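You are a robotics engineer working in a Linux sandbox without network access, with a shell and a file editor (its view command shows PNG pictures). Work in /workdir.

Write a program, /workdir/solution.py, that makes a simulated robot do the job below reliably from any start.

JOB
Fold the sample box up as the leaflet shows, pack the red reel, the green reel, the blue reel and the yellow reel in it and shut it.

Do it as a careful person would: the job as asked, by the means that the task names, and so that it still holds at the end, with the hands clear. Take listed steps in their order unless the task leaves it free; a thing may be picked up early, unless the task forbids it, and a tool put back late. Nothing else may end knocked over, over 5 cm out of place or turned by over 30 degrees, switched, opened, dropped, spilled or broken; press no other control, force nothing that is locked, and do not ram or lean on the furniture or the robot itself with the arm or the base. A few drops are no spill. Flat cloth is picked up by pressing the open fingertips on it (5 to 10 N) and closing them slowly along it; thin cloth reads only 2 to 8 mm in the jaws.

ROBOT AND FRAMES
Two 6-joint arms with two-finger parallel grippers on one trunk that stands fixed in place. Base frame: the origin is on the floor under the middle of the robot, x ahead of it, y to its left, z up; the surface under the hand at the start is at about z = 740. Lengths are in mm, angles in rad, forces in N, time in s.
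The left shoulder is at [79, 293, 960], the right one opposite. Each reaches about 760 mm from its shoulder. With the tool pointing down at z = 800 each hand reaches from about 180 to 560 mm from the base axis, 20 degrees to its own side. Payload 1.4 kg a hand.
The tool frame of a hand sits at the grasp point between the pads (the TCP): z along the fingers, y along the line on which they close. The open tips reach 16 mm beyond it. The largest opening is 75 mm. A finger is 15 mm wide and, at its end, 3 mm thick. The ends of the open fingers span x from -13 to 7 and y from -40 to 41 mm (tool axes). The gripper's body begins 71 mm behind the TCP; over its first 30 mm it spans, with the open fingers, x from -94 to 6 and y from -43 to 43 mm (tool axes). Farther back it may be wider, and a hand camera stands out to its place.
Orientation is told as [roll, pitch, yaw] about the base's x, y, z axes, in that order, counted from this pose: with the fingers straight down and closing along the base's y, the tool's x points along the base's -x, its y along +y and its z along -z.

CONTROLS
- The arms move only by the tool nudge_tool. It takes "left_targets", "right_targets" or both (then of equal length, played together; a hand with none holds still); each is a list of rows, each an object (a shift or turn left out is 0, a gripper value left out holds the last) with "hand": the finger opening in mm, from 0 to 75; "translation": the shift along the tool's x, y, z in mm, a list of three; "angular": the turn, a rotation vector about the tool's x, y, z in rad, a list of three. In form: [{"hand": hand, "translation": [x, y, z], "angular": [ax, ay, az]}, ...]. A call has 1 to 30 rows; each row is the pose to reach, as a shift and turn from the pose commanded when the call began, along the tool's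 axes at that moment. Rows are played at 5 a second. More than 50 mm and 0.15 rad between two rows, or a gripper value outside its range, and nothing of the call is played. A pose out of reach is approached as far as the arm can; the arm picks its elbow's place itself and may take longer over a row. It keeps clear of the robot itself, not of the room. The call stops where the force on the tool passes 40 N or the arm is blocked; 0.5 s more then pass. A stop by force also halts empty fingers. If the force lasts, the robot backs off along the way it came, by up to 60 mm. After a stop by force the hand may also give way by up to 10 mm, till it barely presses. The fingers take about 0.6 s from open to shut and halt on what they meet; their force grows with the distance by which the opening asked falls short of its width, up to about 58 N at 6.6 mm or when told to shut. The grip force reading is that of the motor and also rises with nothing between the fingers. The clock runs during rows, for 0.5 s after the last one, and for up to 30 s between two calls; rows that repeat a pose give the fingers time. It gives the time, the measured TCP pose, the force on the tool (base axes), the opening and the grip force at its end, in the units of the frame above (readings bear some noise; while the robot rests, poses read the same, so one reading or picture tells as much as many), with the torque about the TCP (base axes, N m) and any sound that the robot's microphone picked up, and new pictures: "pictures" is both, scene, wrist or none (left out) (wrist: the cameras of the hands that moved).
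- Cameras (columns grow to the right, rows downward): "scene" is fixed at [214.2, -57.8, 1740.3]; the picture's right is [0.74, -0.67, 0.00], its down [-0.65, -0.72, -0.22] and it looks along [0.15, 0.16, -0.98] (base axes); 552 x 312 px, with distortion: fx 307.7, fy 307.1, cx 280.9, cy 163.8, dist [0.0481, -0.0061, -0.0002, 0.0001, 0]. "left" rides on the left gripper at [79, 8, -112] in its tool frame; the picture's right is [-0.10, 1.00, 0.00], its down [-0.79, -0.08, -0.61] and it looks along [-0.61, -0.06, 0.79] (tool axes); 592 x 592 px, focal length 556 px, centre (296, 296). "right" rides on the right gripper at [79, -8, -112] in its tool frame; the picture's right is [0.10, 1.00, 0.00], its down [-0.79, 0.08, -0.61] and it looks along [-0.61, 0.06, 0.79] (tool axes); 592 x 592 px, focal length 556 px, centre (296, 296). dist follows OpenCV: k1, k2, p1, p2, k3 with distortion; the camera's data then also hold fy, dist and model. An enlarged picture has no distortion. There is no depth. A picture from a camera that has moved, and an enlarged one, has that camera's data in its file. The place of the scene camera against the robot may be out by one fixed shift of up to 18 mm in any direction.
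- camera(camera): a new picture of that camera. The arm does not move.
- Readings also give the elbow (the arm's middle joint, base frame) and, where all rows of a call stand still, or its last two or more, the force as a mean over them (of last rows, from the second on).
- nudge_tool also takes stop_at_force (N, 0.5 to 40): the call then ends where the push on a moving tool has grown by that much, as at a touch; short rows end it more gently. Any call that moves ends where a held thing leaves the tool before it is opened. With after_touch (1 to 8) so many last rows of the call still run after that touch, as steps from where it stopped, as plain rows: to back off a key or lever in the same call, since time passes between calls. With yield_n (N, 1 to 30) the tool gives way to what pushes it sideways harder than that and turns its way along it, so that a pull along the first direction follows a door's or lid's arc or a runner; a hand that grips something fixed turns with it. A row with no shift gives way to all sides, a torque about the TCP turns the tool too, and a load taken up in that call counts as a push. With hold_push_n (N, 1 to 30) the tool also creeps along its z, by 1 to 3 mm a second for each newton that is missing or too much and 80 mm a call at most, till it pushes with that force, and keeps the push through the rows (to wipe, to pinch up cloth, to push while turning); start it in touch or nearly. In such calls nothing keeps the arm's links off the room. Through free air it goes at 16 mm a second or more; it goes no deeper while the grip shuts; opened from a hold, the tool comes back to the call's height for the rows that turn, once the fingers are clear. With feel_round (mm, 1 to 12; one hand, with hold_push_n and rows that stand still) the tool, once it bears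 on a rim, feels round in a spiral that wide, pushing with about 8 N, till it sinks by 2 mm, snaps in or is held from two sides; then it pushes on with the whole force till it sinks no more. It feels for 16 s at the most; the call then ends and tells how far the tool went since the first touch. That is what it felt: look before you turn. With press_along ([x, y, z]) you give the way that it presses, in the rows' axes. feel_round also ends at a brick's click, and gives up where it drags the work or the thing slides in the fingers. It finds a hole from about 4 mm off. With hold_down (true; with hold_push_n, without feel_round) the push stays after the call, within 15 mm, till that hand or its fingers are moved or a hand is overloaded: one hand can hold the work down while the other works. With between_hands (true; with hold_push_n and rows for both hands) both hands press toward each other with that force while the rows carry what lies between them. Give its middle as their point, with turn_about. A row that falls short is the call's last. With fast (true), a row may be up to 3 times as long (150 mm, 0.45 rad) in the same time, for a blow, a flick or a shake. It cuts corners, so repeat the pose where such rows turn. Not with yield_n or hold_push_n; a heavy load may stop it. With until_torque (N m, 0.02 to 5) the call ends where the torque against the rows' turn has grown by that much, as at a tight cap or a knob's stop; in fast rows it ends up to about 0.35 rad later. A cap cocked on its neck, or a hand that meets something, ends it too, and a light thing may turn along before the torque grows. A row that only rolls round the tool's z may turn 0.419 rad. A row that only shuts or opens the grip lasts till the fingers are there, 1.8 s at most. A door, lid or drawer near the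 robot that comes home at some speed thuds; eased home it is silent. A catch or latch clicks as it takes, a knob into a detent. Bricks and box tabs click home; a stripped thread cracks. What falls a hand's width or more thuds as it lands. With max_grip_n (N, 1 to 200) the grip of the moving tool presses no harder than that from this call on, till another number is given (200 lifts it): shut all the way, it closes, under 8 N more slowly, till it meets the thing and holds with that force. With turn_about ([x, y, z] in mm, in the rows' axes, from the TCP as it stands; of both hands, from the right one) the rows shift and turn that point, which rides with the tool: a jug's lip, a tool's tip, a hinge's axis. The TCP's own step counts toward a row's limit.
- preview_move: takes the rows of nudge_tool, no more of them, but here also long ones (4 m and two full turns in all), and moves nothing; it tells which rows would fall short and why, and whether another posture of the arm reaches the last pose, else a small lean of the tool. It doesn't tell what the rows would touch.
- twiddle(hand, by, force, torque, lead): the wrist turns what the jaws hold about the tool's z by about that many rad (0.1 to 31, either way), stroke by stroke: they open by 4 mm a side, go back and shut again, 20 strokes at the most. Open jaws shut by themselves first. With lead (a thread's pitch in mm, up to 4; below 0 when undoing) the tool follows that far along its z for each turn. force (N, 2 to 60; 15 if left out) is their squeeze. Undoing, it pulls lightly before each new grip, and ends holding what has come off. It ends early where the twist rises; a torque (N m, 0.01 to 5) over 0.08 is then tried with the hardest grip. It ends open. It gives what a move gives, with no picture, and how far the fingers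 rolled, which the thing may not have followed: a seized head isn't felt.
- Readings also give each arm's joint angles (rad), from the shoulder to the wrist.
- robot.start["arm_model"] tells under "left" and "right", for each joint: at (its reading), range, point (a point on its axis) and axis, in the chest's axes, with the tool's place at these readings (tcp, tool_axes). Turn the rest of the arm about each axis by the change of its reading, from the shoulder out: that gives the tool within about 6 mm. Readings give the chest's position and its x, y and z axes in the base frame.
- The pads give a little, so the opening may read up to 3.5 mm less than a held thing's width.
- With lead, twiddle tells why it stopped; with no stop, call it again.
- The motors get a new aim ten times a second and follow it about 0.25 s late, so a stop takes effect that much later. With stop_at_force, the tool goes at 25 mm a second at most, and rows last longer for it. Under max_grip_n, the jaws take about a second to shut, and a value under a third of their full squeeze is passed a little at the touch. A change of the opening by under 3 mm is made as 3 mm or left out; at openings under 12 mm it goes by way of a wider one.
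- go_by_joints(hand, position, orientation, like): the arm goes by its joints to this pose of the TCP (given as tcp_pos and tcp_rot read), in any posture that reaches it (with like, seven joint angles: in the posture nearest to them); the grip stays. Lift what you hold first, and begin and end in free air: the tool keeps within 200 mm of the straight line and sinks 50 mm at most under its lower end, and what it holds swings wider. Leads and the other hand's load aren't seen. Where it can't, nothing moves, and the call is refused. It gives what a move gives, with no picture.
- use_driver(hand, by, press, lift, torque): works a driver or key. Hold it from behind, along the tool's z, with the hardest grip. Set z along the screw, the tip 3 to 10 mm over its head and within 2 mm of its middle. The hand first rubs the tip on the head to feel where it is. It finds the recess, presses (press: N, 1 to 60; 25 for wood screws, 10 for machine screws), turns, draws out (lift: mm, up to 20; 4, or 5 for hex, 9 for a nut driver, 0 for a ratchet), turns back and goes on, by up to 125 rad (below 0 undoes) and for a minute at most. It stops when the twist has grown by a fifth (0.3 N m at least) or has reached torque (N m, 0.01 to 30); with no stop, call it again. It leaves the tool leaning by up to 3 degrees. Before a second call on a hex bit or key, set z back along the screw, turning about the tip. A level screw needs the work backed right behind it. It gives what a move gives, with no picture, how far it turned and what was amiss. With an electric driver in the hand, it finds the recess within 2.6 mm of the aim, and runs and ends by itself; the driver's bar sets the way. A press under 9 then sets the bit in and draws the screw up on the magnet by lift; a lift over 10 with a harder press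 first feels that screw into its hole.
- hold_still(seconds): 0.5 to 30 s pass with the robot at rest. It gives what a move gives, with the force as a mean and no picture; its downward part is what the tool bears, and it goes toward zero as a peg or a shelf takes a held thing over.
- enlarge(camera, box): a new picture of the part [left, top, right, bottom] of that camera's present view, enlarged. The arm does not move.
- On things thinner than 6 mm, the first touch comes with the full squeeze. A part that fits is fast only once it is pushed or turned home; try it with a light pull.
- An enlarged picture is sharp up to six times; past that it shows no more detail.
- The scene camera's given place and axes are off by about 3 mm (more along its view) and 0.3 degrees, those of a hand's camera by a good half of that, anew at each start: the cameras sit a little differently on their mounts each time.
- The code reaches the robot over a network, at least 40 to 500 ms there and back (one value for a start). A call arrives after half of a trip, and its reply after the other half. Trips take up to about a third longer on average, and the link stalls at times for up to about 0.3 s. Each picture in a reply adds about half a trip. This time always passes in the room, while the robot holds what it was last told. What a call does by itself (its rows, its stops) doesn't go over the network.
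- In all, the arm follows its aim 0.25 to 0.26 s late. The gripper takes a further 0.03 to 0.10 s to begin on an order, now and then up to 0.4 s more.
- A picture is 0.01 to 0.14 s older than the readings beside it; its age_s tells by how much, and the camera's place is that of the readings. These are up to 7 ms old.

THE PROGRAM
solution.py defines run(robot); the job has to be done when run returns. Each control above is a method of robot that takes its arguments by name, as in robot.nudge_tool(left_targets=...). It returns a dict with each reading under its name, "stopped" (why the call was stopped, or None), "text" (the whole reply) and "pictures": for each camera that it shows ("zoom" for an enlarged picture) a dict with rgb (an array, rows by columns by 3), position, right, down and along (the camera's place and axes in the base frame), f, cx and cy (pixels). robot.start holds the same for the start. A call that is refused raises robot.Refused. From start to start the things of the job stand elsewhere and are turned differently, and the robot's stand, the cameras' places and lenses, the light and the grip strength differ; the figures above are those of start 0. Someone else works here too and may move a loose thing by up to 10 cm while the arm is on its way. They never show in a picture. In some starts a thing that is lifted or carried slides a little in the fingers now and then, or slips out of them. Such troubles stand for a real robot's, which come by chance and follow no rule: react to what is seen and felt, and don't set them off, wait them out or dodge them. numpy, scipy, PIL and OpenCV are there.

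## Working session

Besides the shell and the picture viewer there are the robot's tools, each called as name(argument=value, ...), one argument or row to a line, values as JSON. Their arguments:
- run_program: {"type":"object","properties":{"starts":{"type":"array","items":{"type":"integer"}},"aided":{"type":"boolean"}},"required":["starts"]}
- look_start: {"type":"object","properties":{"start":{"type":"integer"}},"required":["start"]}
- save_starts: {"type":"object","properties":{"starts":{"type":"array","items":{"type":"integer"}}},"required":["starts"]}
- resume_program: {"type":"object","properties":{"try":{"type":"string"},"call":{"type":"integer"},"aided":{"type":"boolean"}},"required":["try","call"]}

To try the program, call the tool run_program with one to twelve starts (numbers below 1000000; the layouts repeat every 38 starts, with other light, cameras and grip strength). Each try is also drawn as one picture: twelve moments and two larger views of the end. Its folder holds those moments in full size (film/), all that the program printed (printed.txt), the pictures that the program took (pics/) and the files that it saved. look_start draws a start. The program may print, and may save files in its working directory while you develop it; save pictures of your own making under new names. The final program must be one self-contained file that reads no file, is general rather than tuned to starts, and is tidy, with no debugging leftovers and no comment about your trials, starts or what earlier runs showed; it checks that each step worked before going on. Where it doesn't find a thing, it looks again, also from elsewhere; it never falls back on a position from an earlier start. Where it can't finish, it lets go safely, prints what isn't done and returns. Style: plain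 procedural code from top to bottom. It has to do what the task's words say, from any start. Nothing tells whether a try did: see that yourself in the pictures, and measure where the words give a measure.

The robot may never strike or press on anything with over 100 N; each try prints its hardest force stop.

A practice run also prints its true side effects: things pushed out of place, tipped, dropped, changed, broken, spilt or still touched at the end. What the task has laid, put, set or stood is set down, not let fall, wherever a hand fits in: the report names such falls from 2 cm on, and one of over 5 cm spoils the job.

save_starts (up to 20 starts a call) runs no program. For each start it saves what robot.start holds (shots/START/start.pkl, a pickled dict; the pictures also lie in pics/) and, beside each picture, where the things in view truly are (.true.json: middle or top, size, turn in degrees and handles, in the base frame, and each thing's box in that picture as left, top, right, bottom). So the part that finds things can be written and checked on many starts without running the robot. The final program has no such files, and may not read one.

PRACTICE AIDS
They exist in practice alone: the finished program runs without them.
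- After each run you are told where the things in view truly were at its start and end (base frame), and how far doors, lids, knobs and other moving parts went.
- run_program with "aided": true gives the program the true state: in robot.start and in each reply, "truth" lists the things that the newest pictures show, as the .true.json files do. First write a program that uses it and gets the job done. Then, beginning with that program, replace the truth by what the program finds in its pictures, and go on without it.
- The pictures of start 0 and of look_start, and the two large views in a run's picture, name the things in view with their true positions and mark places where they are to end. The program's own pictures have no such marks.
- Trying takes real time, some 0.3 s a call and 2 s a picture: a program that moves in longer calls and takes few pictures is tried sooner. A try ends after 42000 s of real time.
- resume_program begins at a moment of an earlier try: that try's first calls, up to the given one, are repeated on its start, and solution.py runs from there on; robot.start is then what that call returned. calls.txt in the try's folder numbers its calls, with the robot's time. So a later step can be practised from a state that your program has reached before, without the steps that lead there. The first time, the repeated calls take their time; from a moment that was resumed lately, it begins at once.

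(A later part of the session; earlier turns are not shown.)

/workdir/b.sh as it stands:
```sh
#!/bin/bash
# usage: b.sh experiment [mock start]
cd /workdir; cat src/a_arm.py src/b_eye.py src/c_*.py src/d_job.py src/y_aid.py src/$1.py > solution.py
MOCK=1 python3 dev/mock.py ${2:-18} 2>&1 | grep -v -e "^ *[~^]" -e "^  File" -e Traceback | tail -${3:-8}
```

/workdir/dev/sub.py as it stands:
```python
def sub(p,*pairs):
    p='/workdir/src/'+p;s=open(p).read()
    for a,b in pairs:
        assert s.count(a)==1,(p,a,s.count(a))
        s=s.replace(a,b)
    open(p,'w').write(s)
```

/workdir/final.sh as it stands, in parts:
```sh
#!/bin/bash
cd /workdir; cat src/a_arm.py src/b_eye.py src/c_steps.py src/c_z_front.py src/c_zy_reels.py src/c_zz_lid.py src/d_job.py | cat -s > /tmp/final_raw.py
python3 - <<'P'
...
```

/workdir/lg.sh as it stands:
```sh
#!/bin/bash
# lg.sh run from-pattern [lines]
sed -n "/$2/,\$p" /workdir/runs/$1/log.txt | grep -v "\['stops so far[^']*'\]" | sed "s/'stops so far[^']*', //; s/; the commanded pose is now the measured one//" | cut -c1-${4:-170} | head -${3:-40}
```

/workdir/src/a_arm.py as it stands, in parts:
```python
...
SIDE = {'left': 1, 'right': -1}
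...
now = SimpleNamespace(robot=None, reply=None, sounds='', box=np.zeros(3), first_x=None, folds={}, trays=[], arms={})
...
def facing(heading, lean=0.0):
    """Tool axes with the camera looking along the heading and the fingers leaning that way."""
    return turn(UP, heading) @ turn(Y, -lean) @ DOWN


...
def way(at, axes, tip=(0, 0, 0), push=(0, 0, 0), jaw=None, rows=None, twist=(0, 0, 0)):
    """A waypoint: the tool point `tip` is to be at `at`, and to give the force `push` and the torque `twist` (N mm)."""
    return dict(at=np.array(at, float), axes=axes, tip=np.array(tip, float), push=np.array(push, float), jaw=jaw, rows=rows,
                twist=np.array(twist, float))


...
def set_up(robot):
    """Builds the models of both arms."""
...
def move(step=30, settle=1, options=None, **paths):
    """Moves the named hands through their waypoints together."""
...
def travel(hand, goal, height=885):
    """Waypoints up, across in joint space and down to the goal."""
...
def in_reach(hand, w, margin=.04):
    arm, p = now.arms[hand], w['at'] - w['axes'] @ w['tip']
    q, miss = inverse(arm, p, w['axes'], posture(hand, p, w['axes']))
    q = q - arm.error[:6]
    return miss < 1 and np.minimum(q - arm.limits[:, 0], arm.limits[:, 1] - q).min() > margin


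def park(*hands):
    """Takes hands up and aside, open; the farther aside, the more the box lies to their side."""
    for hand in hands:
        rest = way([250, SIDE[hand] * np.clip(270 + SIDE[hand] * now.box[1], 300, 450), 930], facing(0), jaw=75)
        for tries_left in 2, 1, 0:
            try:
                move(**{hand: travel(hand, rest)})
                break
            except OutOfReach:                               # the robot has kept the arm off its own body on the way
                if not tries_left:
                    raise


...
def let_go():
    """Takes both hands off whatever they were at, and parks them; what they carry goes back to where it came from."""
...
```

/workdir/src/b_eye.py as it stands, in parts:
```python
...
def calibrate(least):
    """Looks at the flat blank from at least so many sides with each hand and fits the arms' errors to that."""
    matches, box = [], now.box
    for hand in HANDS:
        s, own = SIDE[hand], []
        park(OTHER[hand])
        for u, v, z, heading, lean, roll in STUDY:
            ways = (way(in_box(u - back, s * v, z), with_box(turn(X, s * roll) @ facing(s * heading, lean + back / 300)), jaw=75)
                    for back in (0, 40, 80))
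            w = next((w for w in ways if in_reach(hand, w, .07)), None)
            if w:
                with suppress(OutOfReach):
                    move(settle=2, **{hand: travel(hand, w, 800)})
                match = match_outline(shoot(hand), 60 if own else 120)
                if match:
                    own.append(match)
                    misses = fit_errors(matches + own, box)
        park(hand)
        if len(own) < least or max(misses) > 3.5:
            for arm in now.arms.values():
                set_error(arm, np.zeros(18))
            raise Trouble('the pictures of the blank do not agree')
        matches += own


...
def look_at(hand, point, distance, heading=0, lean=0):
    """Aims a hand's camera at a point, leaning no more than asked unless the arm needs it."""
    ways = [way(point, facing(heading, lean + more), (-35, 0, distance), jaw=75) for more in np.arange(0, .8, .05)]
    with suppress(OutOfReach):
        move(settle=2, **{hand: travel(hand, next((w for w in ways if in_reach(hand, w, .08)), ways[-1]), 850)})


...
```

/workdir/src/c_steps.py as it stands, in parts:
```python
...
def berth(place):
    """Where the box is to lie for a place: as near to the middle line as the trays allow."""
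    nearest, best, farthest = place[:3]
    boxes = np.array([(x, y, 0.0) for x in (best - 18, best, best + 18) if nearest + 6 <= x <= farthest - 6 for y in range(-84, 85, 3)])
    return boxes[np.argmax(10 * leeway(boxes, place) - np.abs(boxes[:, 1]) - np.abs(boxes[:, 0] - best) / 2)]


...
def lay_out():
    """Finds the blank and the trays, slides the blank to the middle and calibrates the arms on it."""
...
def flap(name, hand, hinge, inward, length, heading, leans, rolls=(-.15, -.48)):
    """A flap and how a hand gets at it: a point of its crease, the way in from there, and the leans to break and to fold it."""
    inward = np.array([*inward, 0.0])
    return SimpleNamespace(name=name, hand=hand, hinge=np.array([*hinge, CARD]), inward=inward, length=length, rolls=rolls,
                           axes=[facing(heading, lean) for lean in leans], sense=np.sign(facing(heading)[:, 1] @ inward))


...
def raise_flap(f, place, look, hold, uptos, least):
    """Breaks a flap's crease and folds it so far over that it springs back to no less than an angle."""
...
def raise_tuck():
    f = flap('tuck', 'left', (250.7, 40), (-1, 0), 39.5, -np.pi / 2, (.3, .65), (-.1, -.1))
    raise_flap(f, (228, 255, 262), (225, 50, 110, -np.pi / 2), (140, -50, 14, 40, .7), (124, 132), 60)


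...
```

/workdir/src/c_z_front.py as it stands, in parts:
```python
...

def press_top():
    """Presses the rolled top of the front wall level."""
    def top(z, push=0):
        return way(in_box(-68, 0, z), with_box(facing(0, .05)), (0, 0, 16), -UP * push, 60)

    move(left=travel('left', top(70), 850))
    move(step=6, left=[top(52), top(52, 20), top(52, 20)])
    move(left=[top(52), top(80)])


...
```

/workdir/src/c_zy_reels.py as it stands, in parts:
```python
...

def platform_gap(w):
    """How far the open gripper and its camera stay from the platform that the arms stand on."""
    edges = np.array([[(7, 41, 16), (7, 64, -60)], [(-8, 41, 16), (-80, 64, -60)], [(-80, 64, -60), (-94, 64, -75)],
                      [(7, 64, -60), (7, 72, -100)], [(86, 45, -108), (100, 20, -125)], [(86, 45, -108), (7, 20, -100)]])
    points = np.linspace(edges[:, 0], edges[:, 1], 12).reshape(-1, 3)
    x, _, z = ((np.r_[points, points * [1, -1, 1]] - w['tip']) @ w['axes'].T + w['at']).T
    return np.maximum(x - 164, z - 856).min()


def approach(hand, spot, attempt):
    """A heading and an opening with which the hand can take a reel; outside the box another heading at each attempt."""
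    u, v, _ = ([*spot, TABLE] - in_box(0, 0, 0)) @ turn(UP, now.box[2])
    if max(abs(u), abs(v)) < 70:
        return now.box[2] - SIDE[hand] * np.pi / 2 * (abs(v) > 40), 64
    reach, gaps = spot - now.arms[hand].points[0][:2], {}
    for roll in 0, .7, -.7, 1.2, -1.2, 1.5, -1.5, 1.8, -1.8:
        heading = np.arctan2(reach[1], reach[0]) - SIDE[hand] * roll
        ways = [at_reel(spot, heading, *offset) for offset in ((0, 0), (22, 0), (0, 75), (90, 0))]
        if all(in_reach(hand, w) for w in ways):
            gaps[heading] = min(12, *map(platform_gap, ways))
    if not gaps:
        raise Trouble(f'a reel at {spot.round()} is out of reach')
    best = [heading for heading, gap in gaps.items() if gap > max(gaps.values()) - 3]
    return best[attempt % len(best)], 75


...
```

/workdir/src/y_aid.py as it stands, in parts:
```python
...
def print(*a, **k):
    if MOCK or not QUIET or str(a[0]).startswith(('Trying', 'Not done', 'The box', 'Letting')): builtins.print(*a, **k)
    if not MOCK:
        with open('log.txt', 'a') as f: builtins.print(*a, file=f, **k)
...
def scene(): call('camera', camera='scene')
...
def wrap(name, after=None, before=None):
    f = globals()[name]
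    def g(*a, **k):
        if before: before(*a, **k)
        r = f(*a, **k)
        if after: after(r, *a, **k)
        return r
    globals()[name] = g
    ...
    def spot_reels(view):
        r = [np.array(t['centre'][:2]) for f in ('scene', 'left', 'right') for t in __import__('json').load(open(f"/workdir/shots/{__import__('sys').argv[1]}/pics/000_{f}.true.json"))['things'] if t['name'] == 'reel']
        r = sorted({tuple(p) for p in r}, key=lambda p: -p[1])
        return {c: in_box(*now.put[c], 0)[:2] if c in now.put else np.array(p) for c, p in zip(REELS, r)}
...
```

```bash
cd /workdir; python3 - <<'E'
import sys; sys.path.insert(0,'dev')
from sub import sub
s=open('src/c_zy_reels.py').read()
a=s.index('def platform_gap'); b=s.index('def approach')
pg=s[a:b]; open('src/c_zy_reels.py','w').write(s[:a]+s[b:])
sub('a_arm.py',("def park(*hands):", pg+"def park(*hands):"))
sub('b_eye.py',
("w = next((w for w in ways if in_reach(hand, w, .07)), None)","w = next((w for w in ways if in_reach(hand, w, .07) and platform_gap(w) > 0), None)"),
('''    """Aims a hand's camera at a point, leaning no more than asked unless the arm needs it."""
    ways = [way(point, facing(heading, lean + more), (-35, 0, distance), jaw=75) for more in np.arange(0, .8, .05)]
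    with suppress(OutOfReach):
        move(settle=2, **{hand: travel(hand, next((w for w in ways if in_reach(hand, w, .08)), ways[-1]), 850)})
''','''    """Aims a hand's camera at a point, leaning more or looking more across than asked only as far as the arm needs it."""
    ways = [way(point, facing(heading - SIDE[hand] * across, lean + more), (-35, 0, distance), jaw=75)
            for across in (0, .3, .6, .9) for more in np.arange(0, .8, .05)]
    w = next((w for w in ways if in_reach(hand, w, .08) and platform_gap(w) > 0), None)
    if w:
        with suppress(OutOfReach):
            move(settle=2, **{hand: travel(hand, w, 850)})
'''))
E
cat > src/e3.py <<'E'
_la = look_at
def look_at(hand, point, distance, heading=0, lean=0):
    n = now.count; _la(hand, point, distance, heading, lean)
    R = now.arms[hand].goal['axes']; h = np.arctan2(-R[0, 1], R[1, 1])
    if n == now.count: print('  no look', hand, point, distance, heading, lean)
    elif abs(h - heading) > .1: print('  turned', hand, np.round(point), round(heading, 2), round(h, 2))
_sh = shoot; now.n = {}
def shoot(hand):
    now.n[hand] = now.n.get(hand, 0) + 1; return _sh(hand)
wrap('calibrate', lambda r, least: print('  cal', now.n), lambda least: now.n.clear())
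def run(robot):
    if not os.environ.get('BOXES'): return _run(robot)
    set_up(robot); scene()
    for box in eval(os.environ['BOXES']):
        print('BOX', box); now.box = np.array(box, float) * [1, 1, np.pi / 180]; now.folds = {}
        try: lay_out()
        except Trouble as t: print('TROUBLE', t); let_go()
QUIET = False
E
sed -i '1i _run = run' src/e3.py
GAP=25 BOXES='[(311,-153,5),(311,153,-5),(300,-160,-30),(300,-160,30),(300,160,-30),(300,160,30),(460,-160,-30),(460,-160,30),(460,160,30),(460,160,-30),(290,0,30),(290,0,-30),(480,0,0),(400,-200,0),(400,200,0)]' ./b.sh e3 23 100 | cut -c1-170; ./b.sh e3 23 100 | grep -v "^==" | cut -c1-150
```

```text
BOX (311, -153, 5)
  cal {'left': 6, 'right': 6}
  turned left [ 306. -153.  740.] 0.54 0.24
  cal {'left': 7, 'right': 7}
BOX (311, 153, -5)
  cal {'left': 6, 'right': 6}
  turned right [306. 153. 740.] -0.54 -0.24
  cal {'left': 7, 'right': 7}
BOX (300, -160, -30)
  cal {'left': 7, 'right': 7}
  cal {'left': 7, 'right': 7}
BOX (300, -160, 30)
  cal {'left': 5, 'right': 6}
  turned left [ 296. -162.  740.] 0.97 0.07
  cal {'left': 7, 'right': 7}
BOX (300, 160, -30)
  cal {'left': 6, 'right': 5}
  turned right [296. 162. 740.] -0.97 -0.07
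  cal {'left': 7, 'right': 7}
BOX (300, 160, 30)
  cal {'left': 7, 'right': 7}
  cal {'left': 7, 'right': 7}
BOX (460, -160, -30)
  cal {'left': 4, 'right': 7}
  cal {'left': 7, 'right': 7}
BOX (460, -160, 30)
  cal {'left': 4, 'right': 5}
  turned left [ 456. -162.  740.] 0.97 0.07
  cal {'left': 7, 'right': 7}
BOX (460, 160, 30)
  cal {'left': 7, 'right': 4}
  cal {'left': 7, 'right': 7}
BOX (460, 160, -30)
  cal {'left': 5, 'right': 4}
  turned right [456. 162. 740.] -0.97 -0.07
  cal {'left': 7, 'right': 7}
BOX (290, 0, 30)
  cal {'left': 6, 'right': 6}
  cal {'left': 7, 'right': 7}
BOX (290, 0, -30)
  cal {'left': 6, 'right': 6}
  cal {'left': 7, 'right': 7}
BOX (480, 0, 0)
  cal {'left': 7, 'right': 7}
  cal {'left': 7, 'right': 7}
BOX (400, -200, 0)
  cal {'left': 4, 'right': 6}
  cal {'left': 7, 'right': 7}
BOX (400, 200, 0)
  cal {'left': 6, 'right': 4}
  turned right [395. 200. 740.] -0.45 0.15
   lean 1278 0.04 True [436.  58. 767.] [ 0.76  1.35  0.42  1.28  1.39 -0.79]
   lean 1279 0.11 True [474.  95. 763.] [ 0.76  1.36  0.42  1.07  1.39 -0.79]
   lean 1280 0.1 True [474.  95. 742.] [ 0.76  1.44  0.35  1.08  1.39 -0.79]
  cal {'left': 7, 'right': 7}
mock ok 1326 calls
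  cal {'left': 6, 'right': 6}
  turned left [ 306. -153.  740.] 0.54 0.24
  cal {'left': 7, 'right': 7}
   ARMS 216 4 [[232.0, -1.0, 783.0], [286.0, -122.0, 728.0]] ([(3, -2, 66, -69), (3, -107, 24, -81)], [282.0, -40.0, 853.0])
   ARMS 217 4 [[232.0, -0.0, 783.0], [286.0, -122.0, 728.0]] ([(3, -2, 66, -69), (3, -107, 24, -81)], [283.0, -38.0, 853.0])
   ARMS 220 10 [[284.0, 31.0, 781.0], [286.0, -122.0, 728.0]] ([(3, -2, 66, -69), (3, -107, 24, -81)], [286.0, -31.0, 853.0])
   ARMS 221 7 [[251.0, 16.0, 786.0], [286.0, -122.0, 728.0]] ([(3, -84, 65, -62), (3, -107, 24, -81)], [335.0, -45.0, 851.0])
  no look left [480. -31. 740.] 110 -2.0207963267948967 0
   lean 374 0.04 True [477. -12. 787.] [ 0.63  1.31  0.42  1.32  1.33 -0.91]
   lean 375 0.11 True [554. -41. 793.] [ 0.63  1.31  0.42  1.13  1.32 -0.92]
   lean 376 0.11 True [553. -41. 748.] [ 0.62  1.39  0.42  1.08  1.3  -0.92]
   lean 377 0.07 True [511. -41. 741.] [ 0.63  1.46  0.3   1.15  1.32 -0.91]
   lean 378 0.06 True [475. -41. 743.] [ 0.63  1.44  0.34  1.13  1.33 -0.9 ]
   lean 379 0.1 True [516. -41. 803.] [ 0.63  1.28  0.42  1.15  1.33 -0.91]
  no look left [480. -31. 740.] 110 -2.0207963267948967 0
   lean 381 0.06 True [492. -23. 818.] [ 0.63  1.28  0.42  1.26  1.33 -0.91]
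   lean 383 0.04 True [477. -12. 787.] [ 0.63  1.31  0.42  1.32  1.33 -0.91]
   lean 386 0.09 True [536. -41. 806.] [ 0.6   1.28  0.42  1.13  1.24 -0.92]
  no look left [480. -31. 740.] 110 -2.0207963267948967 0
   lean 563 0.04 True [515.  34. 791.] [0.52 1.34 0.4  1.26 1.67 0.51]
   lean 565 0.05 True [533.  25. 797.] [0.52 1.33 0.4  1.19 1.67 0.51]
   lean 566 0.03 True [533.  27. 767.] [0.52 1.37 0.42 1.14 1.67 0.51]
   ARMS 714 9 [[355.0, -12.0, 904.0], [288.0, -64.0, 784.0]] ([(3, -22, -25, 20), (3, -84, 65, -62)], [319.0, -42.0, 901.0])
   ARMS 715 5 [[350.0, -12.0, 901.0], [288.0, -64.0, 784.0]] ([(3, -22, -25, 20), (3, -84, 65, -62)], [314.0, -42.0, 898.0])
   ARMS 716 3 [[346.0, -12.0, 898.0], [288.0, -64.0, 784.0]] ([(3, -22, -25, 20), (3, -84, 65, -62)], [309.0, -42.0, 895.0])
   ARMS 717 2 [[341.0, -12.0, 894.0], [288.0, -64.0, 784.0]] ([(3, -22, -25, 20), (3, -84, 65, -62)], [304.0, -42.0, 892.0])
The box is folded, packed and shut.
mock ok 759 calls
```

```bash
cd /workdir; python3 - <<'E'
import sys; sys.path.insert(0,'dev')
from sub import sub
sub('b_eye.py',
('''    """Aims a hand's camera at a point, leaning more or looking more across than asked only as far as the arm needs it."""
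    ways = [way(point, facing(heading - SIDE[hand] * across, lean + more), (-35, 0, distance), jaw=75)
            for across in (0, .3, .6, .9) for more in np.arange(0, .8, .05)]
''','''    """Aims a hand's camera at a point, leaning more or looking more along the arm than asked only as far as the arm needs it."""
    x, y, _ = point - now.arms[hand].points[0]
    ways = [way(point, facing(heading + np.clip(np.arctan2(y, x) - heading, -most, most), lean + more), (-35, 0, distance), jaw=75)
            for most in (0, .3, .6, .9) for more in np.arange(0, .8, .05)]
'''))
E
GAP=25 BOXES='[(311,-153,5),(300,160,-30),(460,-160,30),(400,200,0)]' ./b.sh e3 23 100 | cut -c1-170; ./b.sh e3 23 100 | grep -E "look|turned|mock|box|MOCK" | cut -c1-150;  ./b.sh e3 19 100 | grep -E "look|turned|mock|box|MOCK" | cut -c1-150; ./b.sh e0 23 1
```

```text
BOX (311, -153, 5)
  cal {'left': 6, 'right': 6}
  turned left [ 306. -153.  740.] 0.54 0.24
  cal {'left': 7, 'right': 7}
BOX (300, 160, -30)
  cal {'left': 6, 'right': 5}
  turned right [296. 162. 740.] -0.97 -0.07
  cal {'left': 7, 'right': 7}
BOX (460, -160, 30)
  cal {'left': 4, 'right': 5}
  turned left [ 456. -162.  740.] 0.97 0.07
  cal {'left': 7, 'right': 7}
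BOX (400, 200, 0)
  cal {'left': 6, 'right': 4}
  turned right [395. 200. 740.] -0.45 0.15
   lean 299 0.04 True [436.  58. 767.] [ 0.76  1.36  0.4   1.3   1.39 -0.79]
   lean 300 0.11 True [474.  95. 763.] [ 0.76  1.37  0.4   1.08  1.39 -0.79]
   lean 301 0.1 True [474.  95. 742.] [ 0.76  1.45  0.32  1.09  1.39 -0.79]
  cal {'left': 7, 'right': 7}
mock ok 347 calls
  turned left [ 306. -153.  740.] 0.54 0.24
  turned left [480. -31. 740.] -2.02 -1.72
  turned left [480. -31. 740.] -2.02 -1.72
  turned left [480. -31. 740.] -2.02 -1.72
The box is folded, packed and shut.
mock ok 763 calls
The box is folded, packed and shut.
mock ok 727 calls
mock ok 763 calls
```

run_program(
  starts=[23,61],
  aided=true,
)

```text
start 23: the program ran to its end; ended at 2170 s after 748 calls; force stops 0; side effects: none; picture: runs/148_start23/film.png
truly, at the start (base frame, mm): sample box middle [311.0, -153.0, 741.0], turned -85.0 degrees; reel middle [398.0, 217.0, 754.0], turned -142.0 degrees; sample box inside top [313.0, -153.0, 743.0], turned -85.0 degrees; reel middle [454.0, 147.0, 754.0], turned -142.0 degrees; reel middle [304.0, -392.0, 754.0], turned -92.0 degrees; reel middle [394.0, -395.0, 754.0], turned -92.0 degrees; sample box left side middle [302.0, -48.0, 741.0], turned to -0.0 degrees (shut 90.0, open 0.0); sample box left front ear middle [205.0, -57.0, 741.0], turned to -0.0 degrees (shut 90.0, open 0.0); sample box left back ear middle [397.0, -40.0, 741.0], turned to 0.0 degrees (shut 90.0, open 0.0); sample box right side middle [321.0, -259.0, 741.0], turned to -0.0 degrees (shut 90.0, open 0.0); sample box front wall middle [216.0, -162.0, 741.0], turned to -0.0 degrees (shut 90.0, open 0.0); sample box wall top middle [189.0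, -164.0, 741.0], turned to -0.0 degrees (shut 90.0, open 0.0); sample box back wall middle [407.0, -145.0, 741.0], turned to -0.0 degrees (shut 90.0, open 0.0); sample box right back ear middle [415.0, -250.0, 741.0], turned to 0.0 degrees (shut 90.0, open 0.0); sample box inner wall middle [162.0, -166.0, 741.0], turned to 0.0 degrees (shut 90.0, open 0.0); sample box left lid wing middle [492.0, -42.0, 741.0], turned to 0.0 degrees (shut 90.0, open 0.0)
truly, at the end (base frame, mm): sample box middle [261.0, -72.0, 742.0], turned -91.0 degrees; reel middle [398.0, 217.0, 754.0], turned -142.0 degrees; sample box inside top [263.0, -72.0, 743.0], turned -91.0 degrees; reel middle [454.0, 147.0, 754.0], turned -142.0 degrees; reel middle [304.0, -392.0, 754.0], turned -92.0 degrees; reel middle [394.0, -395.0, 754.0], turned -92.0 degrees; second sample tray middle [349.0, -393.0, 746.0], turned -92.0 degrees; sample box right side middle [260.0, -154.0, 766.0], turned to 90.0 degrees (shut 90.0, open 0.0); sample box right back ear middle [326.0, -128.0, 766.0], turned to 94.3 degrees (shut 90.0, open 0.0); first sample tray middle [426.0, 182.0, 746.0], turned -142.0 degrees; sample box wall top middle [192.0, -72.0, 790.0], turned to 87.1 degrees (shut 90.0, open 0.0); sample box inner wall middle [196.0, -72.0, 766.0], turned to 92.1 degrees (shut 90.0, open 0.0); sample box front wall middle [189.0, -72.0, 766.0], turned to 89.4 degrees (shut 90.0, open 0.0); sample box right lid wing middle [449.0, -170.0, 742.0], turned to 0.1 degrees (shut 90.0, open 0.0); sample box left side middle [262.0, 9.0, 766.0], turned to 90.0 degrees (shut 90.0, open 0.0); sample box back wall middle [357.0, -73.0, 742.0], turned to -0.1 degrees (shut 90.0, open 0.0)
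truly, parts that move: sample box left side turns from 90 (shut) to 0 (open) degrees: -0 at the start, -0 to 145.1 on the way, 90 at the end; sample box left front ear turns from 90 (shut) to 0 (open) degrees: -0 at the start, -24.3 to 172 on the way, 89.6 at the end; sample box left back ear turns from 90 (shut) to 0 (open) degrees: 0 at the start, -24.3 to 172 on the way, 93.6 at the end; sample box right side turns from 90 (shut) to 0 (open) degrees: -0 at the start, -0 to 148.5 on the way, 90 at the end; sample box front wall turns from 90 (shut) to 0 (open) degrees: -0 at the start, -0 to 90.7 on the way, 89.4 at the end; sample box wall top turns from 90 (shut) to 0 (open) degrees: -0 at the start, -0 to 98.1 on the way, 87.1 at the end; sample box back wall turns from 90 (shut) to 0 (open) degrees: -0 at the start, -1 to 3.5 on the way, -0.1 at the end; sample box right back ear turns from 90 (shut) to 0 (open) degrees: 0 at the start, -34.6 to 172 on the way, 94.3 at the end
Trying to fold the tuck up: the tuck does not stay up.
Trying to fold the tuck up: the tuck does not stay up.
Trying to fold the tuck up: the tuck does not stay up.
Not done: fold the tuck up, fold the left wing up, fold the right wing up, crease the back wall, pack the red reel, pack the green reel, pack the blue reel, pack the yellow reel, shut the lid.

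start 61: the program ran to its end; ended at 2310 s after 934 calls; force stops 0; side effects: none; picture: runs/148_start61/film.png
truly, at the start (base frame, mm): sample box middle [311.0, -153.0, 741.0], turned -85.0 degrees; reel middle [398.0, 217.0, 754.0], turned -142.0 degrees; sample box inside top [313.0, -153.0, 743.0], turned -85.0 degrees; reel middle [454.0, 147.0, 754.0], turned -142.0 degrees; reel middle [304.0, -392.0, 754.0], turned -92.0 degrees; reel middle [394.0, -395.0, 754.0], turned -92.0 degrees; second sample tray middle [349.0, -393.0, 746.0], turned -92.0 degrees; sample box left side middle [302.0, -48.0, 741.0], turned to -0.0 degrees (shut 90.0, open 0.0); sample box left front ear middle [205.0, -57.0, 741.0], turned to -0.0 degrees (shut 90.0, open 0.0); sample box right side middle [321.0, -259.0, 741.0], turned to -0.0 degrees (shut 90.0, open 0.0); sample box left back ear middle [397.0, -40.0, 741.0], turned to 0.0 degrees (shut 90.0, open 0.0); sample box right back ear middle [415.0, -250.0, 741.0], turned to 0.0 degrees (shut 90.0, open 0.0); sample box right front ear middle [223.0, -267.0, 741.0], turned to -0.0 degrees (shut 90.0, open 0.0); sample box front wall middle [216.0, -162.0, 741.0], turned to -0.0 degrees (shut 90.0, open 0.0); sample box wall top middle [189.0, -164.0, 741.0], turned to -0.0 degrees (shut 90.0, open 0.0); sample box back wall middle [407.0, -145.0, 741.0], turned to -0.0 degrees (shut 90.0, open 0.0)
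truly, at the end (base frame, mm): sample box middle [374.0, -36.0, 741.0], turned -91.0 degrees; sample box inside top [376.0, -36.0, 743.0], turned -91.0 degrees; reel middle [355.0, -4.0, 753.0], turned -122.0 degrees; second sample tray middle [349.0, -393.0, 746.0], turned -92.0 degrees; first sample tray middle [426.0, 182.0, 746.0], turned -142.0 degrees; sample box right side middle [373.0, -118.0, 766.0], turned to 89.1 degrees (shut 90.0, open 0.0); sample box right lid wing middle [377.0, -113.0, 773.0], turned to 91.0 degrees (shut 90.0, open 0.0); sample box wall top middle [305.0, -35.0, 790.0], turned to 87.2 degrees (shut 90.0, open 0.0); sample box lid flap middle [314.0, -35.0, 772.0], turned to 87.7 degrees (shut 90.0, open 0.0); sample box front wall middle [302.0, -35.0, 766.0], turned to 89.4 degrees (shut 90.0, open 0.0); sample box left side middle [375.0, 45.0, 766.0], turned to 90.3 degrees (shut 90.0, open 0.0); sample box inner wall middle [309.0, -35.0, 766.0], turned to 92.0 degrees (shut 90.0, open 0.0); sample box left lid wing middle [379.0, 41.0, 773.0], turned to 90.1 degrees (shut 90.0, open 0.0); sample box left front ear middle [306.0, 17.0, 765.0], turned to 89.6 degrees (shut 90.0, open 0.0); sample box lid middle [381.0, -36.0, 791.0], turned to 91.8 degrees (shut 90.0, open 0.0); sample box back wall middle [447.0, -37.0, 766.0], turned to 87.3 degrees (shut 90.0, open 0.0)
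truly, parts that move: sample box left side turns from 90 (shut) to 0 (open) degrees: -0 at the start, -0 to 146.4 on the way, 90.3 at the end; sample box left front ear turns from 90 (shut) to 0 (open) degrees: -0 at the start, -27.9 to 172 on the way, 89.6 at the end; sample box right side turns from 90 (shut) to 0 (open) degrees: -0 at the start, -0 to 146.6 on the way, 89.1 at the end; sample box left back ear turns from 90 (shut) to 0 (open) degrees: 0 at the start, -27.8 to 172 on the way, 89.5 at the end; sample box right back ear turns from 90 (shut) to 0 (open) degrees: 0 at the start, -27.9 to 172 on the way, 89.4 at the end; sample box right front ear turns from 90 (shut) to 0 (open) degrees: -0 at the start, -27.9 to 172 on the way, 89.6 at the end; sample box front wall turns from 90 (shut) to 0 (open) degrees: -0 at the start, -0 to 90.7 on the way, 89.4 at the end; sample box wall top turns from 90 (shut) to 0 (open) degrees: -0 at the start, -0 to 97.4 on the way, 87.2 at the end
Trying to fold the tuck up: the tuck does not stay up.
The box is folded, packed and shut.
```

```bash
cd /workdir; ./lg.sh 148_start23 '== 6' 36 170; echo; ./lg.sh 148_start61 '== 6' 60 170
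```

```text
== 6 fold the tuck up #370
  see #374 l 390,-52,2 err -0.6,0.9,0.3  2
  see #386 l 259,-69,0 err 2.4,1.6,0.3 tuck=0(-0) 2
   lean 386 0.03 True [482.  -1. 787.] [ 0.61  1.31  0.42  1.34  1.32 -0.93]
   lean 387 0.09 True [558. -28. 793.] [ 0.61  1.31  0.42  1.17  1.31 -0.93]
   lean 388 0.09 True [557. -28. 748.] [ 0.6   1.39  0.42  1.11  1.29 -0.93]
   lean 389 0.05 True [515. -28. 741.] [ 0.61  1.46  0.3   1.18  1.3  -0.92]
   lean 390 0.04 True [479. -28. 743.] [ 0.61  1.45  0.31  1.18  1.31 -0.92]
   lean 391 0.09 True [520. -28. 803.] [ 0.61  1.28  0.42  1.18  1.32 -0.92]
    break_crease #393 | 258,-71,742 y0 t0 
   lean 393 0.04 True [499. -12. 819.] [ 0.61  1.29  0.4   1.3   1.32 -0.93]
  see #397 l 260,-70,0 err 2.0,1.3,0.3 tuck=3(0) 2
   lean 397 0.03 True [483.  -2. 787.] [ 0.61  1.31  0.42  1.34  1.32 -0.93]
   lean 398 0.09 True [559. -28. 793.] [ 0.61  1.31  0.42  1.17  1.31 -0.93]
   lean 399 0.09 True [558. -28. 748.] [ 0.6   1.4   0.42  1.11  1.29 -0.93]
   lean 400 0.05 True [516. -28. 741.] [ 0.61  1.47  0.29  1.18  1.3  -0.92]
   lean 401 0.06 True [490. -28. 743.] [ 0.61  1.45  0.32  1.15  1.31 -0.92]
   lean 402 0.09 True [520. -28. 803.] [ 0.61  1.28  0.42  1.18  1.32 -0.92]
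    break_crease #404 | 258,-71,742 y0 t0 
   lean 404 0.05 True [499. -12. 819.] [ 0.61  1.28  0.42  1.28  1.32 -0.93]
  see #408 l 261,-70,0 err 2.7,1.3,0.2 tuck=3(0) 2
   lean 408 0.03 True [483.  -2. 787.] [ 0.61  1.31  0.42  1.34  1.32 -0.93]
   lean 409 0.1 True [559. -29. 793.] [ 0.61  1.31  0.42  1.16  1.31 -0.93]
   lean 410 0.1 True [559. -29. 748.] [ 0.6   1.39  0.42  1.1   1.29 -0.93]
   lean 411 0.06 True [517. -29. 741.] [ 0.61  1.46  0.3   1.17  1.3  -0.93]
   lean 412 0.1 True [508. -29. 743.] [ 0.6   1.45  0.33  1.12  1.31 -0.93]
   lean 413 0.09 True [521. -29. 803.] [ 0.61  1.28  0.42  1.17  1.32 -0.93]
    break_crease #415 | 272,-75,742 y0 t0 
   lean 415 0.05 True [499. -12. 818.] [ 0.61  1.28  0.42  1.28  1.32 -0.93]
  see #419 l 274,-74,1 err 1.6,1.5,0.6 tuck=3(0) 2
  see #431 l 257,-70,0 err 1.8,2.5,0.1 tuck=3(0) 2
   lean 431 0.06 True [498. -15. 799.] [ 0.61  1.29  0.42  1.27  1.32 -0.93]
   lean 432 0.09 True [556. -29. 793.] [ 0.61  1.31  0.42  1.17  1.31 -0.93]
   lean 433 0.09 True [555. -29. 748.] [ 0.61  1.39  0.42  1.11  1.29 -0.93]
   lean 434 0.05 True [513. -29. 741.] [ 0.62  1.46  0.3   1.19  1.3  -0.92]
   lean 435 0.03 True [476. -29. 743.] [ 0.62  1.44  0.33  1.17  1.31 -0.92]

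== 6 fold the tuck up #366
  see #370 l 388,-49,2 err -0.8,0.7,0.8  2
  see #382 l 262,-68,0 err 1.8,0.7,0.3 tuck=0(-0) 2
   lean 382 0.03 True [484.  -0. 787.] [ 0.61  1.31  0.42  1.33  1.32 -0.93]
   lean 383 0.1 True [560. -27. 793.] [ 0.6   1.31  0.42  1.16  1.31 -0.93]
   lean 384 0.1 True [560. -27. 748.] [ 0.6   1.39  0.42  1.1   1.29 -0.93]
   lean 385 0.06 True [518. -27. 741.] [ 0.61  1.47  0.3   1.17  1.3  -0.92]
   lean 386 0.08 True [499. -27. 743.] [ 0.6   1.45  0.33  1.13  1.31 -0.93]
   lean 387 0.09 True [522. -27. 803.] [ 0.61  1.29  0.42  1.17  1.32 -0.92]
    break_crease #389 | 260,-69,742 y0 t0 ls=90 top=87
   lean 389 0.05 True [501. -11. 819.] [ 0.61  1.28  0.42  1.27  1.32 -0.93]
  see #393 l 263,-68,0 err 3.2,1.2,0.3 tuck=3(0) 2
  see #405 l 256,-66,0 err 2.1,0.7,0.1 tuck=3(0) 2
   lean 405 0.04 True [485.  -3. 788.] [ 0.61  1.31  0.42  1.32  1.32 -0.93]
   lean 406 0.08 True [555. -26. 793.] [ 0.61  1.31  0.42  1.18  1.31 -0.93]
   lean 407 0.08 True [554. -26. 748.] [ 0.6   1.39  0.42  1.12  1.29 -0.93]
   lean 408 0.04 True [512. -26. 741.] [ 0.61  1.48  0.27  1.2   1.3  -0.93]
   lean 410 0.07 True [517. -26. 803.] [ 0.61  1.29  0.42  1.19  1.32 -0.93]
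    break_crease #412 | 254,-67,742 y0 t0 
   lean 412 0.04 True [499. -12. 822.] [ 0.61  1.29  0.4   1.3   1.32 -0.93]
  see #416 l 256,-66,0 err 2.2,0.5,0.1 tuck=3(0) 2
   lean 416 0.04 True [485.  -3. 788.] [ 0.61  1.31  0.42  1.32  1.32 -0.93]
   lean 417 0.08 True [555. -26. 793.] [ 0.61  1.31  0.42  1.18  1.31 -0.93]
   lean 418 0.08 True [554. -26. 748.] [ 0.6   1.39  0.42  1.12  1.29 -0.93]
   lean 419 0.04 True [512. -26. 741.] [ 0.61  1.46  0.3   1.19  1.3  -0.93]
   lean 421 0.07 True [517. -26. 803.] [ 0.61  1.29  0.42  1.19  1.32 -0.93]
    break_crease #423 | 254,-67,742 y0 t0 
   lean 423 0.04 True [499. -12. 821.] [ 0.61  1.28  0.42  1.28  1.32 -0.93]
  see #427 l 257,-67,0 err 2.7,0.4,0.2 tuck=3(0) 2
   lean 427 0.04 True [486.  -3. 788.] [ 0.61  1.31  0.42  1.32  1.32 -0.93]
   lean 428 0.08 True [555. -26. 793.] [ 0.61  1.31  0.42  1.18  1.31 -0.93]
   lean 429 0.08 True [555. -26. 748.] [ 0.6   1.39  0.42  1.12  1.29 -0.93]
   lean 430 0.04 True [513. -26. 741.] [ 0.61  1.46  0.3   1.19  1.3  -0.93]
   lean 432 0.07 True [517. -26. 803.] [ 0.61  1.29  0.42  1.19  1.32 -0.93]
    break_crease #434 | 254,-68,742 y0 t0 
   lean 434 0.04 True [499. -12. 821.] [ 0.61  1.28  0.42  1.28  1.32 -0.93]
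  see #438 l 256,-66,0 err 2.1,1.6,0.2 tuck=3(1) 2
   lean 438 0.04 True [485.  -3. 788.] [ 0.61  1.31  0.42  1.32  1.32 -0.93]
   lean 439 0.08 True [555. -26. 793.] [ 0.61  1.31  0.42  1.18  1.31 -0.93]
   lean 440 0.08 True [554. -26. 748.] [ 0.6   1.39  0.42  1.12  1.29 -0.93]
   lean 441 0.04 True [512. -26. 741.] [ 0.61  1.48  0.27  1.2   1.3  -0.93]
   lean 443 0.07 True [517. -26. 803.] [ 0.61  1.29  0.42  1.19  1.32 -0.93]
    break_crease #445 | 253,-68,742 y0 t0 
   lean 445 0.04 True [499. -12. 822.] [ 0.61  1.28  0.42  1.28  1.32 -0.93]
  see #449 l 255,-67,0 err 2.5,1.3,0.3 tuck=3(0) 2
   lean 449 0.04 True [484.  -3. 788.] [ 0.61  1.32  0.4   1.34  1.32 -0.93]
   lean 450 0.07 True [554. -25. 793.] [ 0.61  1.32  0.4   1.19  1.31 -0.93]
   lean 451 0.07 True [553. -25. 748.] [ 0.6   1.4   0.4   1.14  1.29 -0.93]
   lean 452 0.04 True [511. -26. 741.] [ 0.61  1.46  0.3   1.19  1.3  -0.92]
   lean 453 0.09 True [508. -26. 743.] [ 0.59  1.46  0.31  1.14  1.3  -0.93]
   lean 454 0.07 True [516. -26. 803.] [ 0.61  1.29  0.42  1.19  1.32 -0.92]
    break_crease #456 | 257,-72,742 y0 t0 
   lean 456 0.03 True [499. -12. 822.] [ 0.61  1.29  0.4   1.3   1.32 -0.93]
  see #460 l 260,-71,0 err 2.7,0.7,0.3 tuck=3(0) 2
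   lean 460 0.03 True [482.  -3. 787.] [ 0.61  1.31  0.42  1.33  1.32 -0.92]
   lean 461 0.1 True [558. -30. 793.] [ 0.61  1.31  0.42  1.15  1.31 -0.93]
   lean 462 0.1 True [558. -30. 748.] [ 0.61  1.39  0.42  1.09  1.29 -0.93]
   lean 463 0.06 True [516. -30. 741.] [ 0.61  1.47  0.3   1.17  1.3  -0.92]
   lean 464 0.09 True [502. -30. 743.] [ 0.6   1.45  0.33  1.12  1.31 -0.92]
   lean 465 0.09 True [520. -30. 803.] [ 0.61  1.29  0.42  1.17  1.32 -0.92]
```

```bash
cd /workdir; ./lg.sh 148_start61 '== 7' 200 150 | awk '/lean/{n++; if(n%4!=1) next} {print}' | head -70; ./lg.sh 148_start61 '== 0' 46 130 | grep -v lean
```

```text
== 7 fold the left wing up #555
  see #559 l 252,-67,-0 err 1.9,0.9,0.8 lw=0(0) 2
  see #570 l 279,-63,-0 err 2.4,1.2,0.9 lw=0(0) 2
    break_crease #578 | 276,-69,742 y-2 t0 lw=19
  see #583 l 279,-68,-1 err 2.5,0.7,0.7 lw=21(19) 2
    sweep #616 | 276,-69,742 y-2 t0 lw=92
  see #622 l 279,-68,-1 err 2.7,1.0,0.6 lw=94(92) 2
== 8 fold the right wing up #623
  see #627 r 278,-68,-2 err 1.7,1.2,0.4 rw=0(0) 2
  see #640 r 260,-36,-0 err 2.2,1.4,0.6 rw=0(0) 2
    break_crease #647 | 259,-38,742 y-1 t0 rw=22
  see #651 r 261,-37,-1 err 2.1,1.1,0.4 rw=23(22) 2
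    sweep #684 | 259,-38,742 y-1 t0 rw=92
  see #690 r 261,-37,-0 err 1.9,0.6,0.5 rw=92(92) 2
== 9 crease the back wall #691
  see #695 l 259,-39,-0 err 0.1,-1.0,0.8  2
  see #706 l 360,-40,0 err -0.2,0.2,0.2  2
   lean 709 0.03 True [517.  43. 791.] [0.51 1.34 0.4  1.28 1.66 0.51]
  see #743 l 359,-38,3 err 1.8,-1.6,0.8 back=37(38) 2
== 10 pack the red reel #744
  see #748 l 356,-37,3 err -0.7,-0.6,0.8  2
  see #759 l 372,-40,0 err -0.3,0.3,1.2  2
  see #773 l 372,-40,-0 err -0.1,0.2,0.8  2
== 11 pack the green reel #774
  see #778 l 371,-40,-0 err -0.8,0.4,0.8  2
  see #798 l 372,-40,-0 err -0.1,0.3,0.9  2
== 12 pack the blue reel #799
  see #803 r 371,-38,-0 err -0.6,2.3,0.7  2
  see #819 r 372,-39,-1 err 0.0,1.4,-0.1  2
== 13 pack the yellow reel #820
  see #824 r 373,-38,-1 err 0.9,1.5,0.4  2
  see #838 r 372,-38,-1 err -0.2,1.9,0.5  2
== 14 shut the lid #839
  see #843 l 372,-39,0 err 0.3,0.5,1.0  2
    swing_lid #895 l e[0,1,1] F[2,1,2] o61.7 g0 | 371,-39,741 y0 t0 back=59 lid=62 rbe=92
    tuck_in #919 l e[0,7,-7] F[-3,2,1] o66.0 g0 | 374,-36,741 y-1 t0 back=87 lbe=90 lid=90 rbe=89 tuck=89
  see #933 l 376,-37,-1 err 1.9,-1.2,0.3 back=87(87) lid=93(92) 2
The box is folded, packed and shut.
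== 0 lay the blank ready #2
  locate 308,-162,6 err -3.5,-9.5,1.0
  cal 12 0.77 312,-151,5 err 0.6,2.3,0.1
  tray [418. 189.] [[349.0, -393.0], [426.0, 182.0]]
  tray [ 352. -392.] [[349.0, -393.0], [426.0, 182.0]]
  see #46 l 314,-153,5 err 2.8,0.2,0.3  2
  see #58 l 327,-84,-1 err -0.0,2.2,0.3  2
  cal 14 0.59 327,-85,-1 err -0.4,1.0,0.3
== 1 fold the left side up #94
  see #98 l 327,-85,-1 err 0.3,1.1,0.4 ls=0(-0) 2
    break_crease #106 | 327,-90,742 y-1 t0 ls=20
  see #111 l 327,-89,-1 err 0.4,0.8,0.5 ls=19(20) 2
    sweep #142 | 327,-90,741 y-1 t0 lbe=-11 lfe=-11 ls=84
  see #148 l 328,-89,-1 err 0.6,0.7,0.3 ls=84(84) 2
  see #159 l 332,-45,-0 err 0.9,1.9,-0.0 ls=84(84) 2
== 2 fold the right side up #160
  see #164 r 331,-46,-0 err 0.2,0.6,-0.1 rs=0(0) 2
    break_crease #171 | 331,-47,742 y0 t0 rs=21
  see #175 r 331,-47,0 err -0.1,0.4,0.1 rs=22(21) 2
    sweep #206 | 331,-47,741 y0 t0 rbe=-11 rfe=-11 rs=84
  see #212 r 332,-47,0 err 0.6,0.4,0.4 rs=84(84) 2
== 3 fold the left ears in #213
  see #217 l 332,-46,0 err 1.0,0.9,0.3 ls=85(84) lfe=0(-10) lbe=0(-10) 2
    break_ear #226 | 331,-47,741 y0 t0 lfe=30
    break_ear #236 | 332,-48,741 y0 t0 lbe=28 lfe=94
  see #246 l 333,-46,0 err 1.2,1.0,0.3 ls=86(84) lfe=95(94) lbe=94(94) 2
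== 4 fold the right ears in #247
  see #251 r 333,-47,0 err 0.7,0.4,0.3 rs=84(84) rfe=0(-11) rbe=0(-11) 2
    break_ear #260 | 332,-48,741 y0 t0 lbe=94 rfe=31
    break_ear #270 | 333,-47,741 y0 t0 rbe=28 rfe=92
  see #280 r 334,-47,1 err 0.5,0.2,0.6 rs=84(83) rfe=94(92) rbe=94(94) 2
== 5 roll the front wall over #281
  see #285 l 332,-47,1 err -0.8,-0.2,0.6 ls=85(84) front=1(0) 2
    break_front #293 | 388,-47,742 y0 t0 front=31 rbe=94
  see #297 l 388,-45,-0 err -0.4,1.9,-0.0 ls=85(84) front=32(31) 2
    roll_front #336 r e[-1,0,-3] F[-3,0,5] o14.6 g0 | 388,-46,741 y0 t0 front=89 inner=38 ls=88 rs=88 top=76
   TEXT 344 ['stopped in row 2 (left hand): the held thing left the tool']
   TEXT 347 ['stopped in row 2 (left hand): the held thing left the tool']
    turn_inner_down #353 l e[3,-2,0] F[3,0,7] o21.1 g14 | 390,-48,741 y1 t0 inner=76 lfe=90 rfe=90 top=86
   TEXT 356 ['heard: click, click']
    set_tabs #359 | 389,-50,742 y1 t0 inner=96 top=84
  see #363 l 388,-49,2 err -0.6,0.8,0.8  2
== 6 fold the tuck up #366
  see #370 l 388,-49,2 err -0.8,0.7,0.8  2
  see #382 l 262,-68,0 err 1.8,0.7,0.3 tuck=0(-0) 2
```

```bash
cd /workdir; python3 - <<'E'
import sys; sys.path.insert(0,'dev')
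from sub import sub
sub('c_steps.py',
('''    f = flap('tuck', 'left', (250.7, 40), (-1, 0), 39.5, -np.pi / 2, (.3, .65), (-.1, -.1))
    raise_flap(f, (228, 255, 262), (225, 50, 110, -np.pi / 2), (140, -50, 14, 40, .7), (124, 132), 60)
''','''    """The tuck is a long way off, so the hand that is nearer to it folds it."""
    place = 228, 255, 262
    hand = 'left' if berth(place)[1] > -10 else 'right'
    s = SIDE[hand]
    f = flap('tuck', hand, (250.7, 40 * s), (-1, 0), 39.5, -s * np.pi / 2, (.3, .65), (-.1, -.1))
    raise_flap(f, place, (225, 50 * s, 110, -s * np.pi / 2), (140, -50 * s, 14, 40, .7), (124, 132), 60)
'''))
sub('y_aid.py',("        r = sorted({tuple(p) for p in r}, key=lambda p: -p[1])","        r = sorted({(p[0], p[1] * int(os.environ.get('MIRROR', 1))) for p in r}, key=lambda p: -p[1])"))
E
./b.sh e3 23 200 | grep -v -e ARMS.7 | cut -c1-150; echo MIRROR; MIRROR=-1 ./b.sh e3 23 200 | cut -c1-150
```

```text
== 0 lay the blank ready #2
  cal {'left': 6, 'right': 6}
  turned left [ 306. -153.  740.] 0.54 0.24
  cal {'left': 7, 'right': 7}
== 1 fold the left side up #91
== 2 fold the right side up #155
== 3 fold the left ears in #206
   ARMS 216 4 [[232.0, -1.0, 783.0], [286.0, -122.0, 728.0]] ([(3, -2, 66, -69), (3, -107, 24, -81)], [282.0, -40.0, 853.0])
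   ARMS 217 4 [[232.0, -0.0, 783.0], [286.0, -122.0, 728.0]] ([(3, -2, 66, -69), (3, -107, 24, -81)], [283.0, -38.0, 853.0])
   ARMS 220 10 [[284.0, 31.0, 781.0], [286.0, -122.0, 728.0]] ([(3, -2, 66, -69), (3, -107, 24, -81)], [286.0, -31.0, 853.0])
   ARMS 221 7 [[251.0, 16.0, 786.0], [286.0, -122.0, 728.0]] ([(3, -84, 65, -62), (3, -107, 24, -81)], [335.0, -45.0, 851.0])
== 4 fold the right ears in #238
== 5 roll the front wall over #270
== 6 fold the tuck up #360
   ARMS 360 -51 [[319.0, -48.0, 845.0], [352.0, -57.0, 872.0]] ([(0, 5, 0, -5), (0, 5, 0, -5)], [352.0, -47.0, 1082.0])
   ARMS 362 -51 [[319.0, -48.0, 845.0], [349.0, -56.0, 872.0]] ([(0, 5, 0, -5), (0, 5, 0, -5)], [352.0, -47.0, 1082.0])
   ARMS 364 -43 [[319.0, -48.0, 845.0], [355.0, -31.0, 893.0]] ([(0, 5, 0, -5), (2, 14, 0, 0)], [352.0, -47.0, 1082.0])
   ARMS 388 9 [[388.0, -24.0, 806.0], [514.0, -125.0, 820.0]] ([(3, -84, 65, -62), (3, -84, 65, -62)], [455.0, -39.0, 907.0])
== 7 fold the left wing up #418
== 8 fold the right wing up #484
== 9 crease the back wall #550
   lean 568 0.04 True [515.  34. 791.] [0.52 1.34 0.4  1.26 1.67 0.51]
   lean 570 0.05 True [533.  25. 797.] [0.52 1.33 0.4  1.19 1.67 0.51]
   lean 571 0.03 True [533.  27. 767.] [0.52 1.37 0.42 1.14 1.67 0.51]
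== 10 pack the red reel #603
== 11 pack the green reel #620
== 12 pack the blue reel #637
== 13 pack the yellow reel #654
== 14 shut the lid #671
The box is folded, packed and shut.
mock ok 764 calls
MIRROR
== 0 lay the blank ready #2
  cal {'left': 6, 'right': 6}
  turned left [ 306. -153.  740.] 0.54 0.24
  cal {'left': 7, 'right': 7}
== 1 fold the left side up #92
== 2 fold the right side up #143
== 3 fold the left ears in #209
== 4 fold the right ears in #241
   ARMS 251 4 [[286.0, 122.0, 728.0], [232.0, 1.0, 783.0]] ([(3, -107, 24, -81), (3, -2, 66, -69)], [287.0, 49.0, 843.0])
   ARMS 252 5 [[286.0, 122.0, 728.0], [232.0, -0.0, 783.0]] ([(3, -107, 24, -81), (3, -2, 66, -69)], [287.0, 49.0, 843.0])
   ARMS 255 10 [[286.0, 122.0, 728.0], [284.0, -31.0, 781.0]] ([(3, -107, 24, -81), (3, -2, 66, -69)], [287.0, 49.0, 843.0])
   ARMS 256 7 [[286.0, 122.0, 728.0], [251.0, -16.0, 786.0]] ([(3, -107, 24, -81), (3, -84, 65, -62)], [333.0, 57.0, 838.0])
== 5 roll the front wall over #273
== 6 fold the tuck up #363
   ARMS 390 9 [[514.0, 125.0, 820.0], [388.0, 24.0, 806.0]] ([(3, -84, 65, -62), (3, -84, 65, -62)], [453.0, 63.0, 905.0])
== 7 fold the left wing up #420
== 8 fold the right wing up #473
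== 9 crease the back wall #541
== 10 pack the red reel #593
== 11 pack the green reel #610
== 12 pack the blue reel #627
== 13 pack the yellow reel #644
== 14 shut the lid #661
   ARMS 709 10 [[356.0, 84.0, 903.0], [288.0, 32.0, 783.0]] ([(3, -22, -25, 20), (3, -84, 65, -62)], [319.0, 55.0, 900.0])
   ARMS 710 6 [[351.0, 84.0, 900.0], [288.0, 32.0, 783.0]] ([(3, -22, -25, 20), (3, -84, 65, -62)], [314.0, 55.0, 897.0])
   ARMS 711 3 [[346.0, 84.0, 897.0], [288.0, 32.0, 783.0]] ([(3, -22, -25, 20), (3, -84, 65, -62)], [309.0, 55.0, 894.0])
   ARMS 712 2 [[341.0, 84.0, 893.0], [288.0, 32.0, 783.0]] ([(3, -22, -25, 20), (3, -84, 65, -62)], [305.0, 55.0, 891.0])
The box is folded, packed and shut.
mock ok 754 calls
```

```bash
cd /workdir; python3 - <<'E'
import sys; sys.path.insert(0,'dev')
from sub import sub
sub('c_steps.py',("berth(place)[1] > -10","berth(place)[1] > -5"))
sub('c_z_front.py',("    press_top()\n","    press_top()\n    park('left')\n"))
E
./b.sh e3 23 200 | grep -v -e "ARMS.[27]" -e == | cut -c1-150; for s in 0 5 11 13 17; do ./b.sh e0 $s 200 | grep -E "MOCK|ARMS [0-9]+ -|Trying|mock|Error" | cut -c1-150; done; ./b.sh e0 23 1
```

```text
  cal {'left': 6, 'right': 6}
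  turned left [ 306. -153.  740.] 0.54 0.24
  cal {'left': 7, 'right': 7}
   ARMS 389 9 [[388.0, -24.0, 806.0], [514.0, -125.0, 820.0]] ([(3, -84, 65, -62), (3, -84, 65, -62)], [455.0, -39.0, 907.0])
   lean 569 0.04 True [515.  34. 791.] [0.52 1.34 0.4  1.26 1.67 0.51]
   lean 571 0.05 True [533.  25. 797.] [0.52 1.33 0.4  1.19 1.67 0.51]
   lean 572 0.03 True [533.  27. 767.] [0.52 1.37 0.42 1.14 1.67 0.51]
The box is folded, packed and shut.
mock ok 765 calls
mock ok 767 calls
mock ok 766 calls
mock ok 767 calls
mock ok 750 calls
mock ok 725 calls
mock ok 765 calls
```

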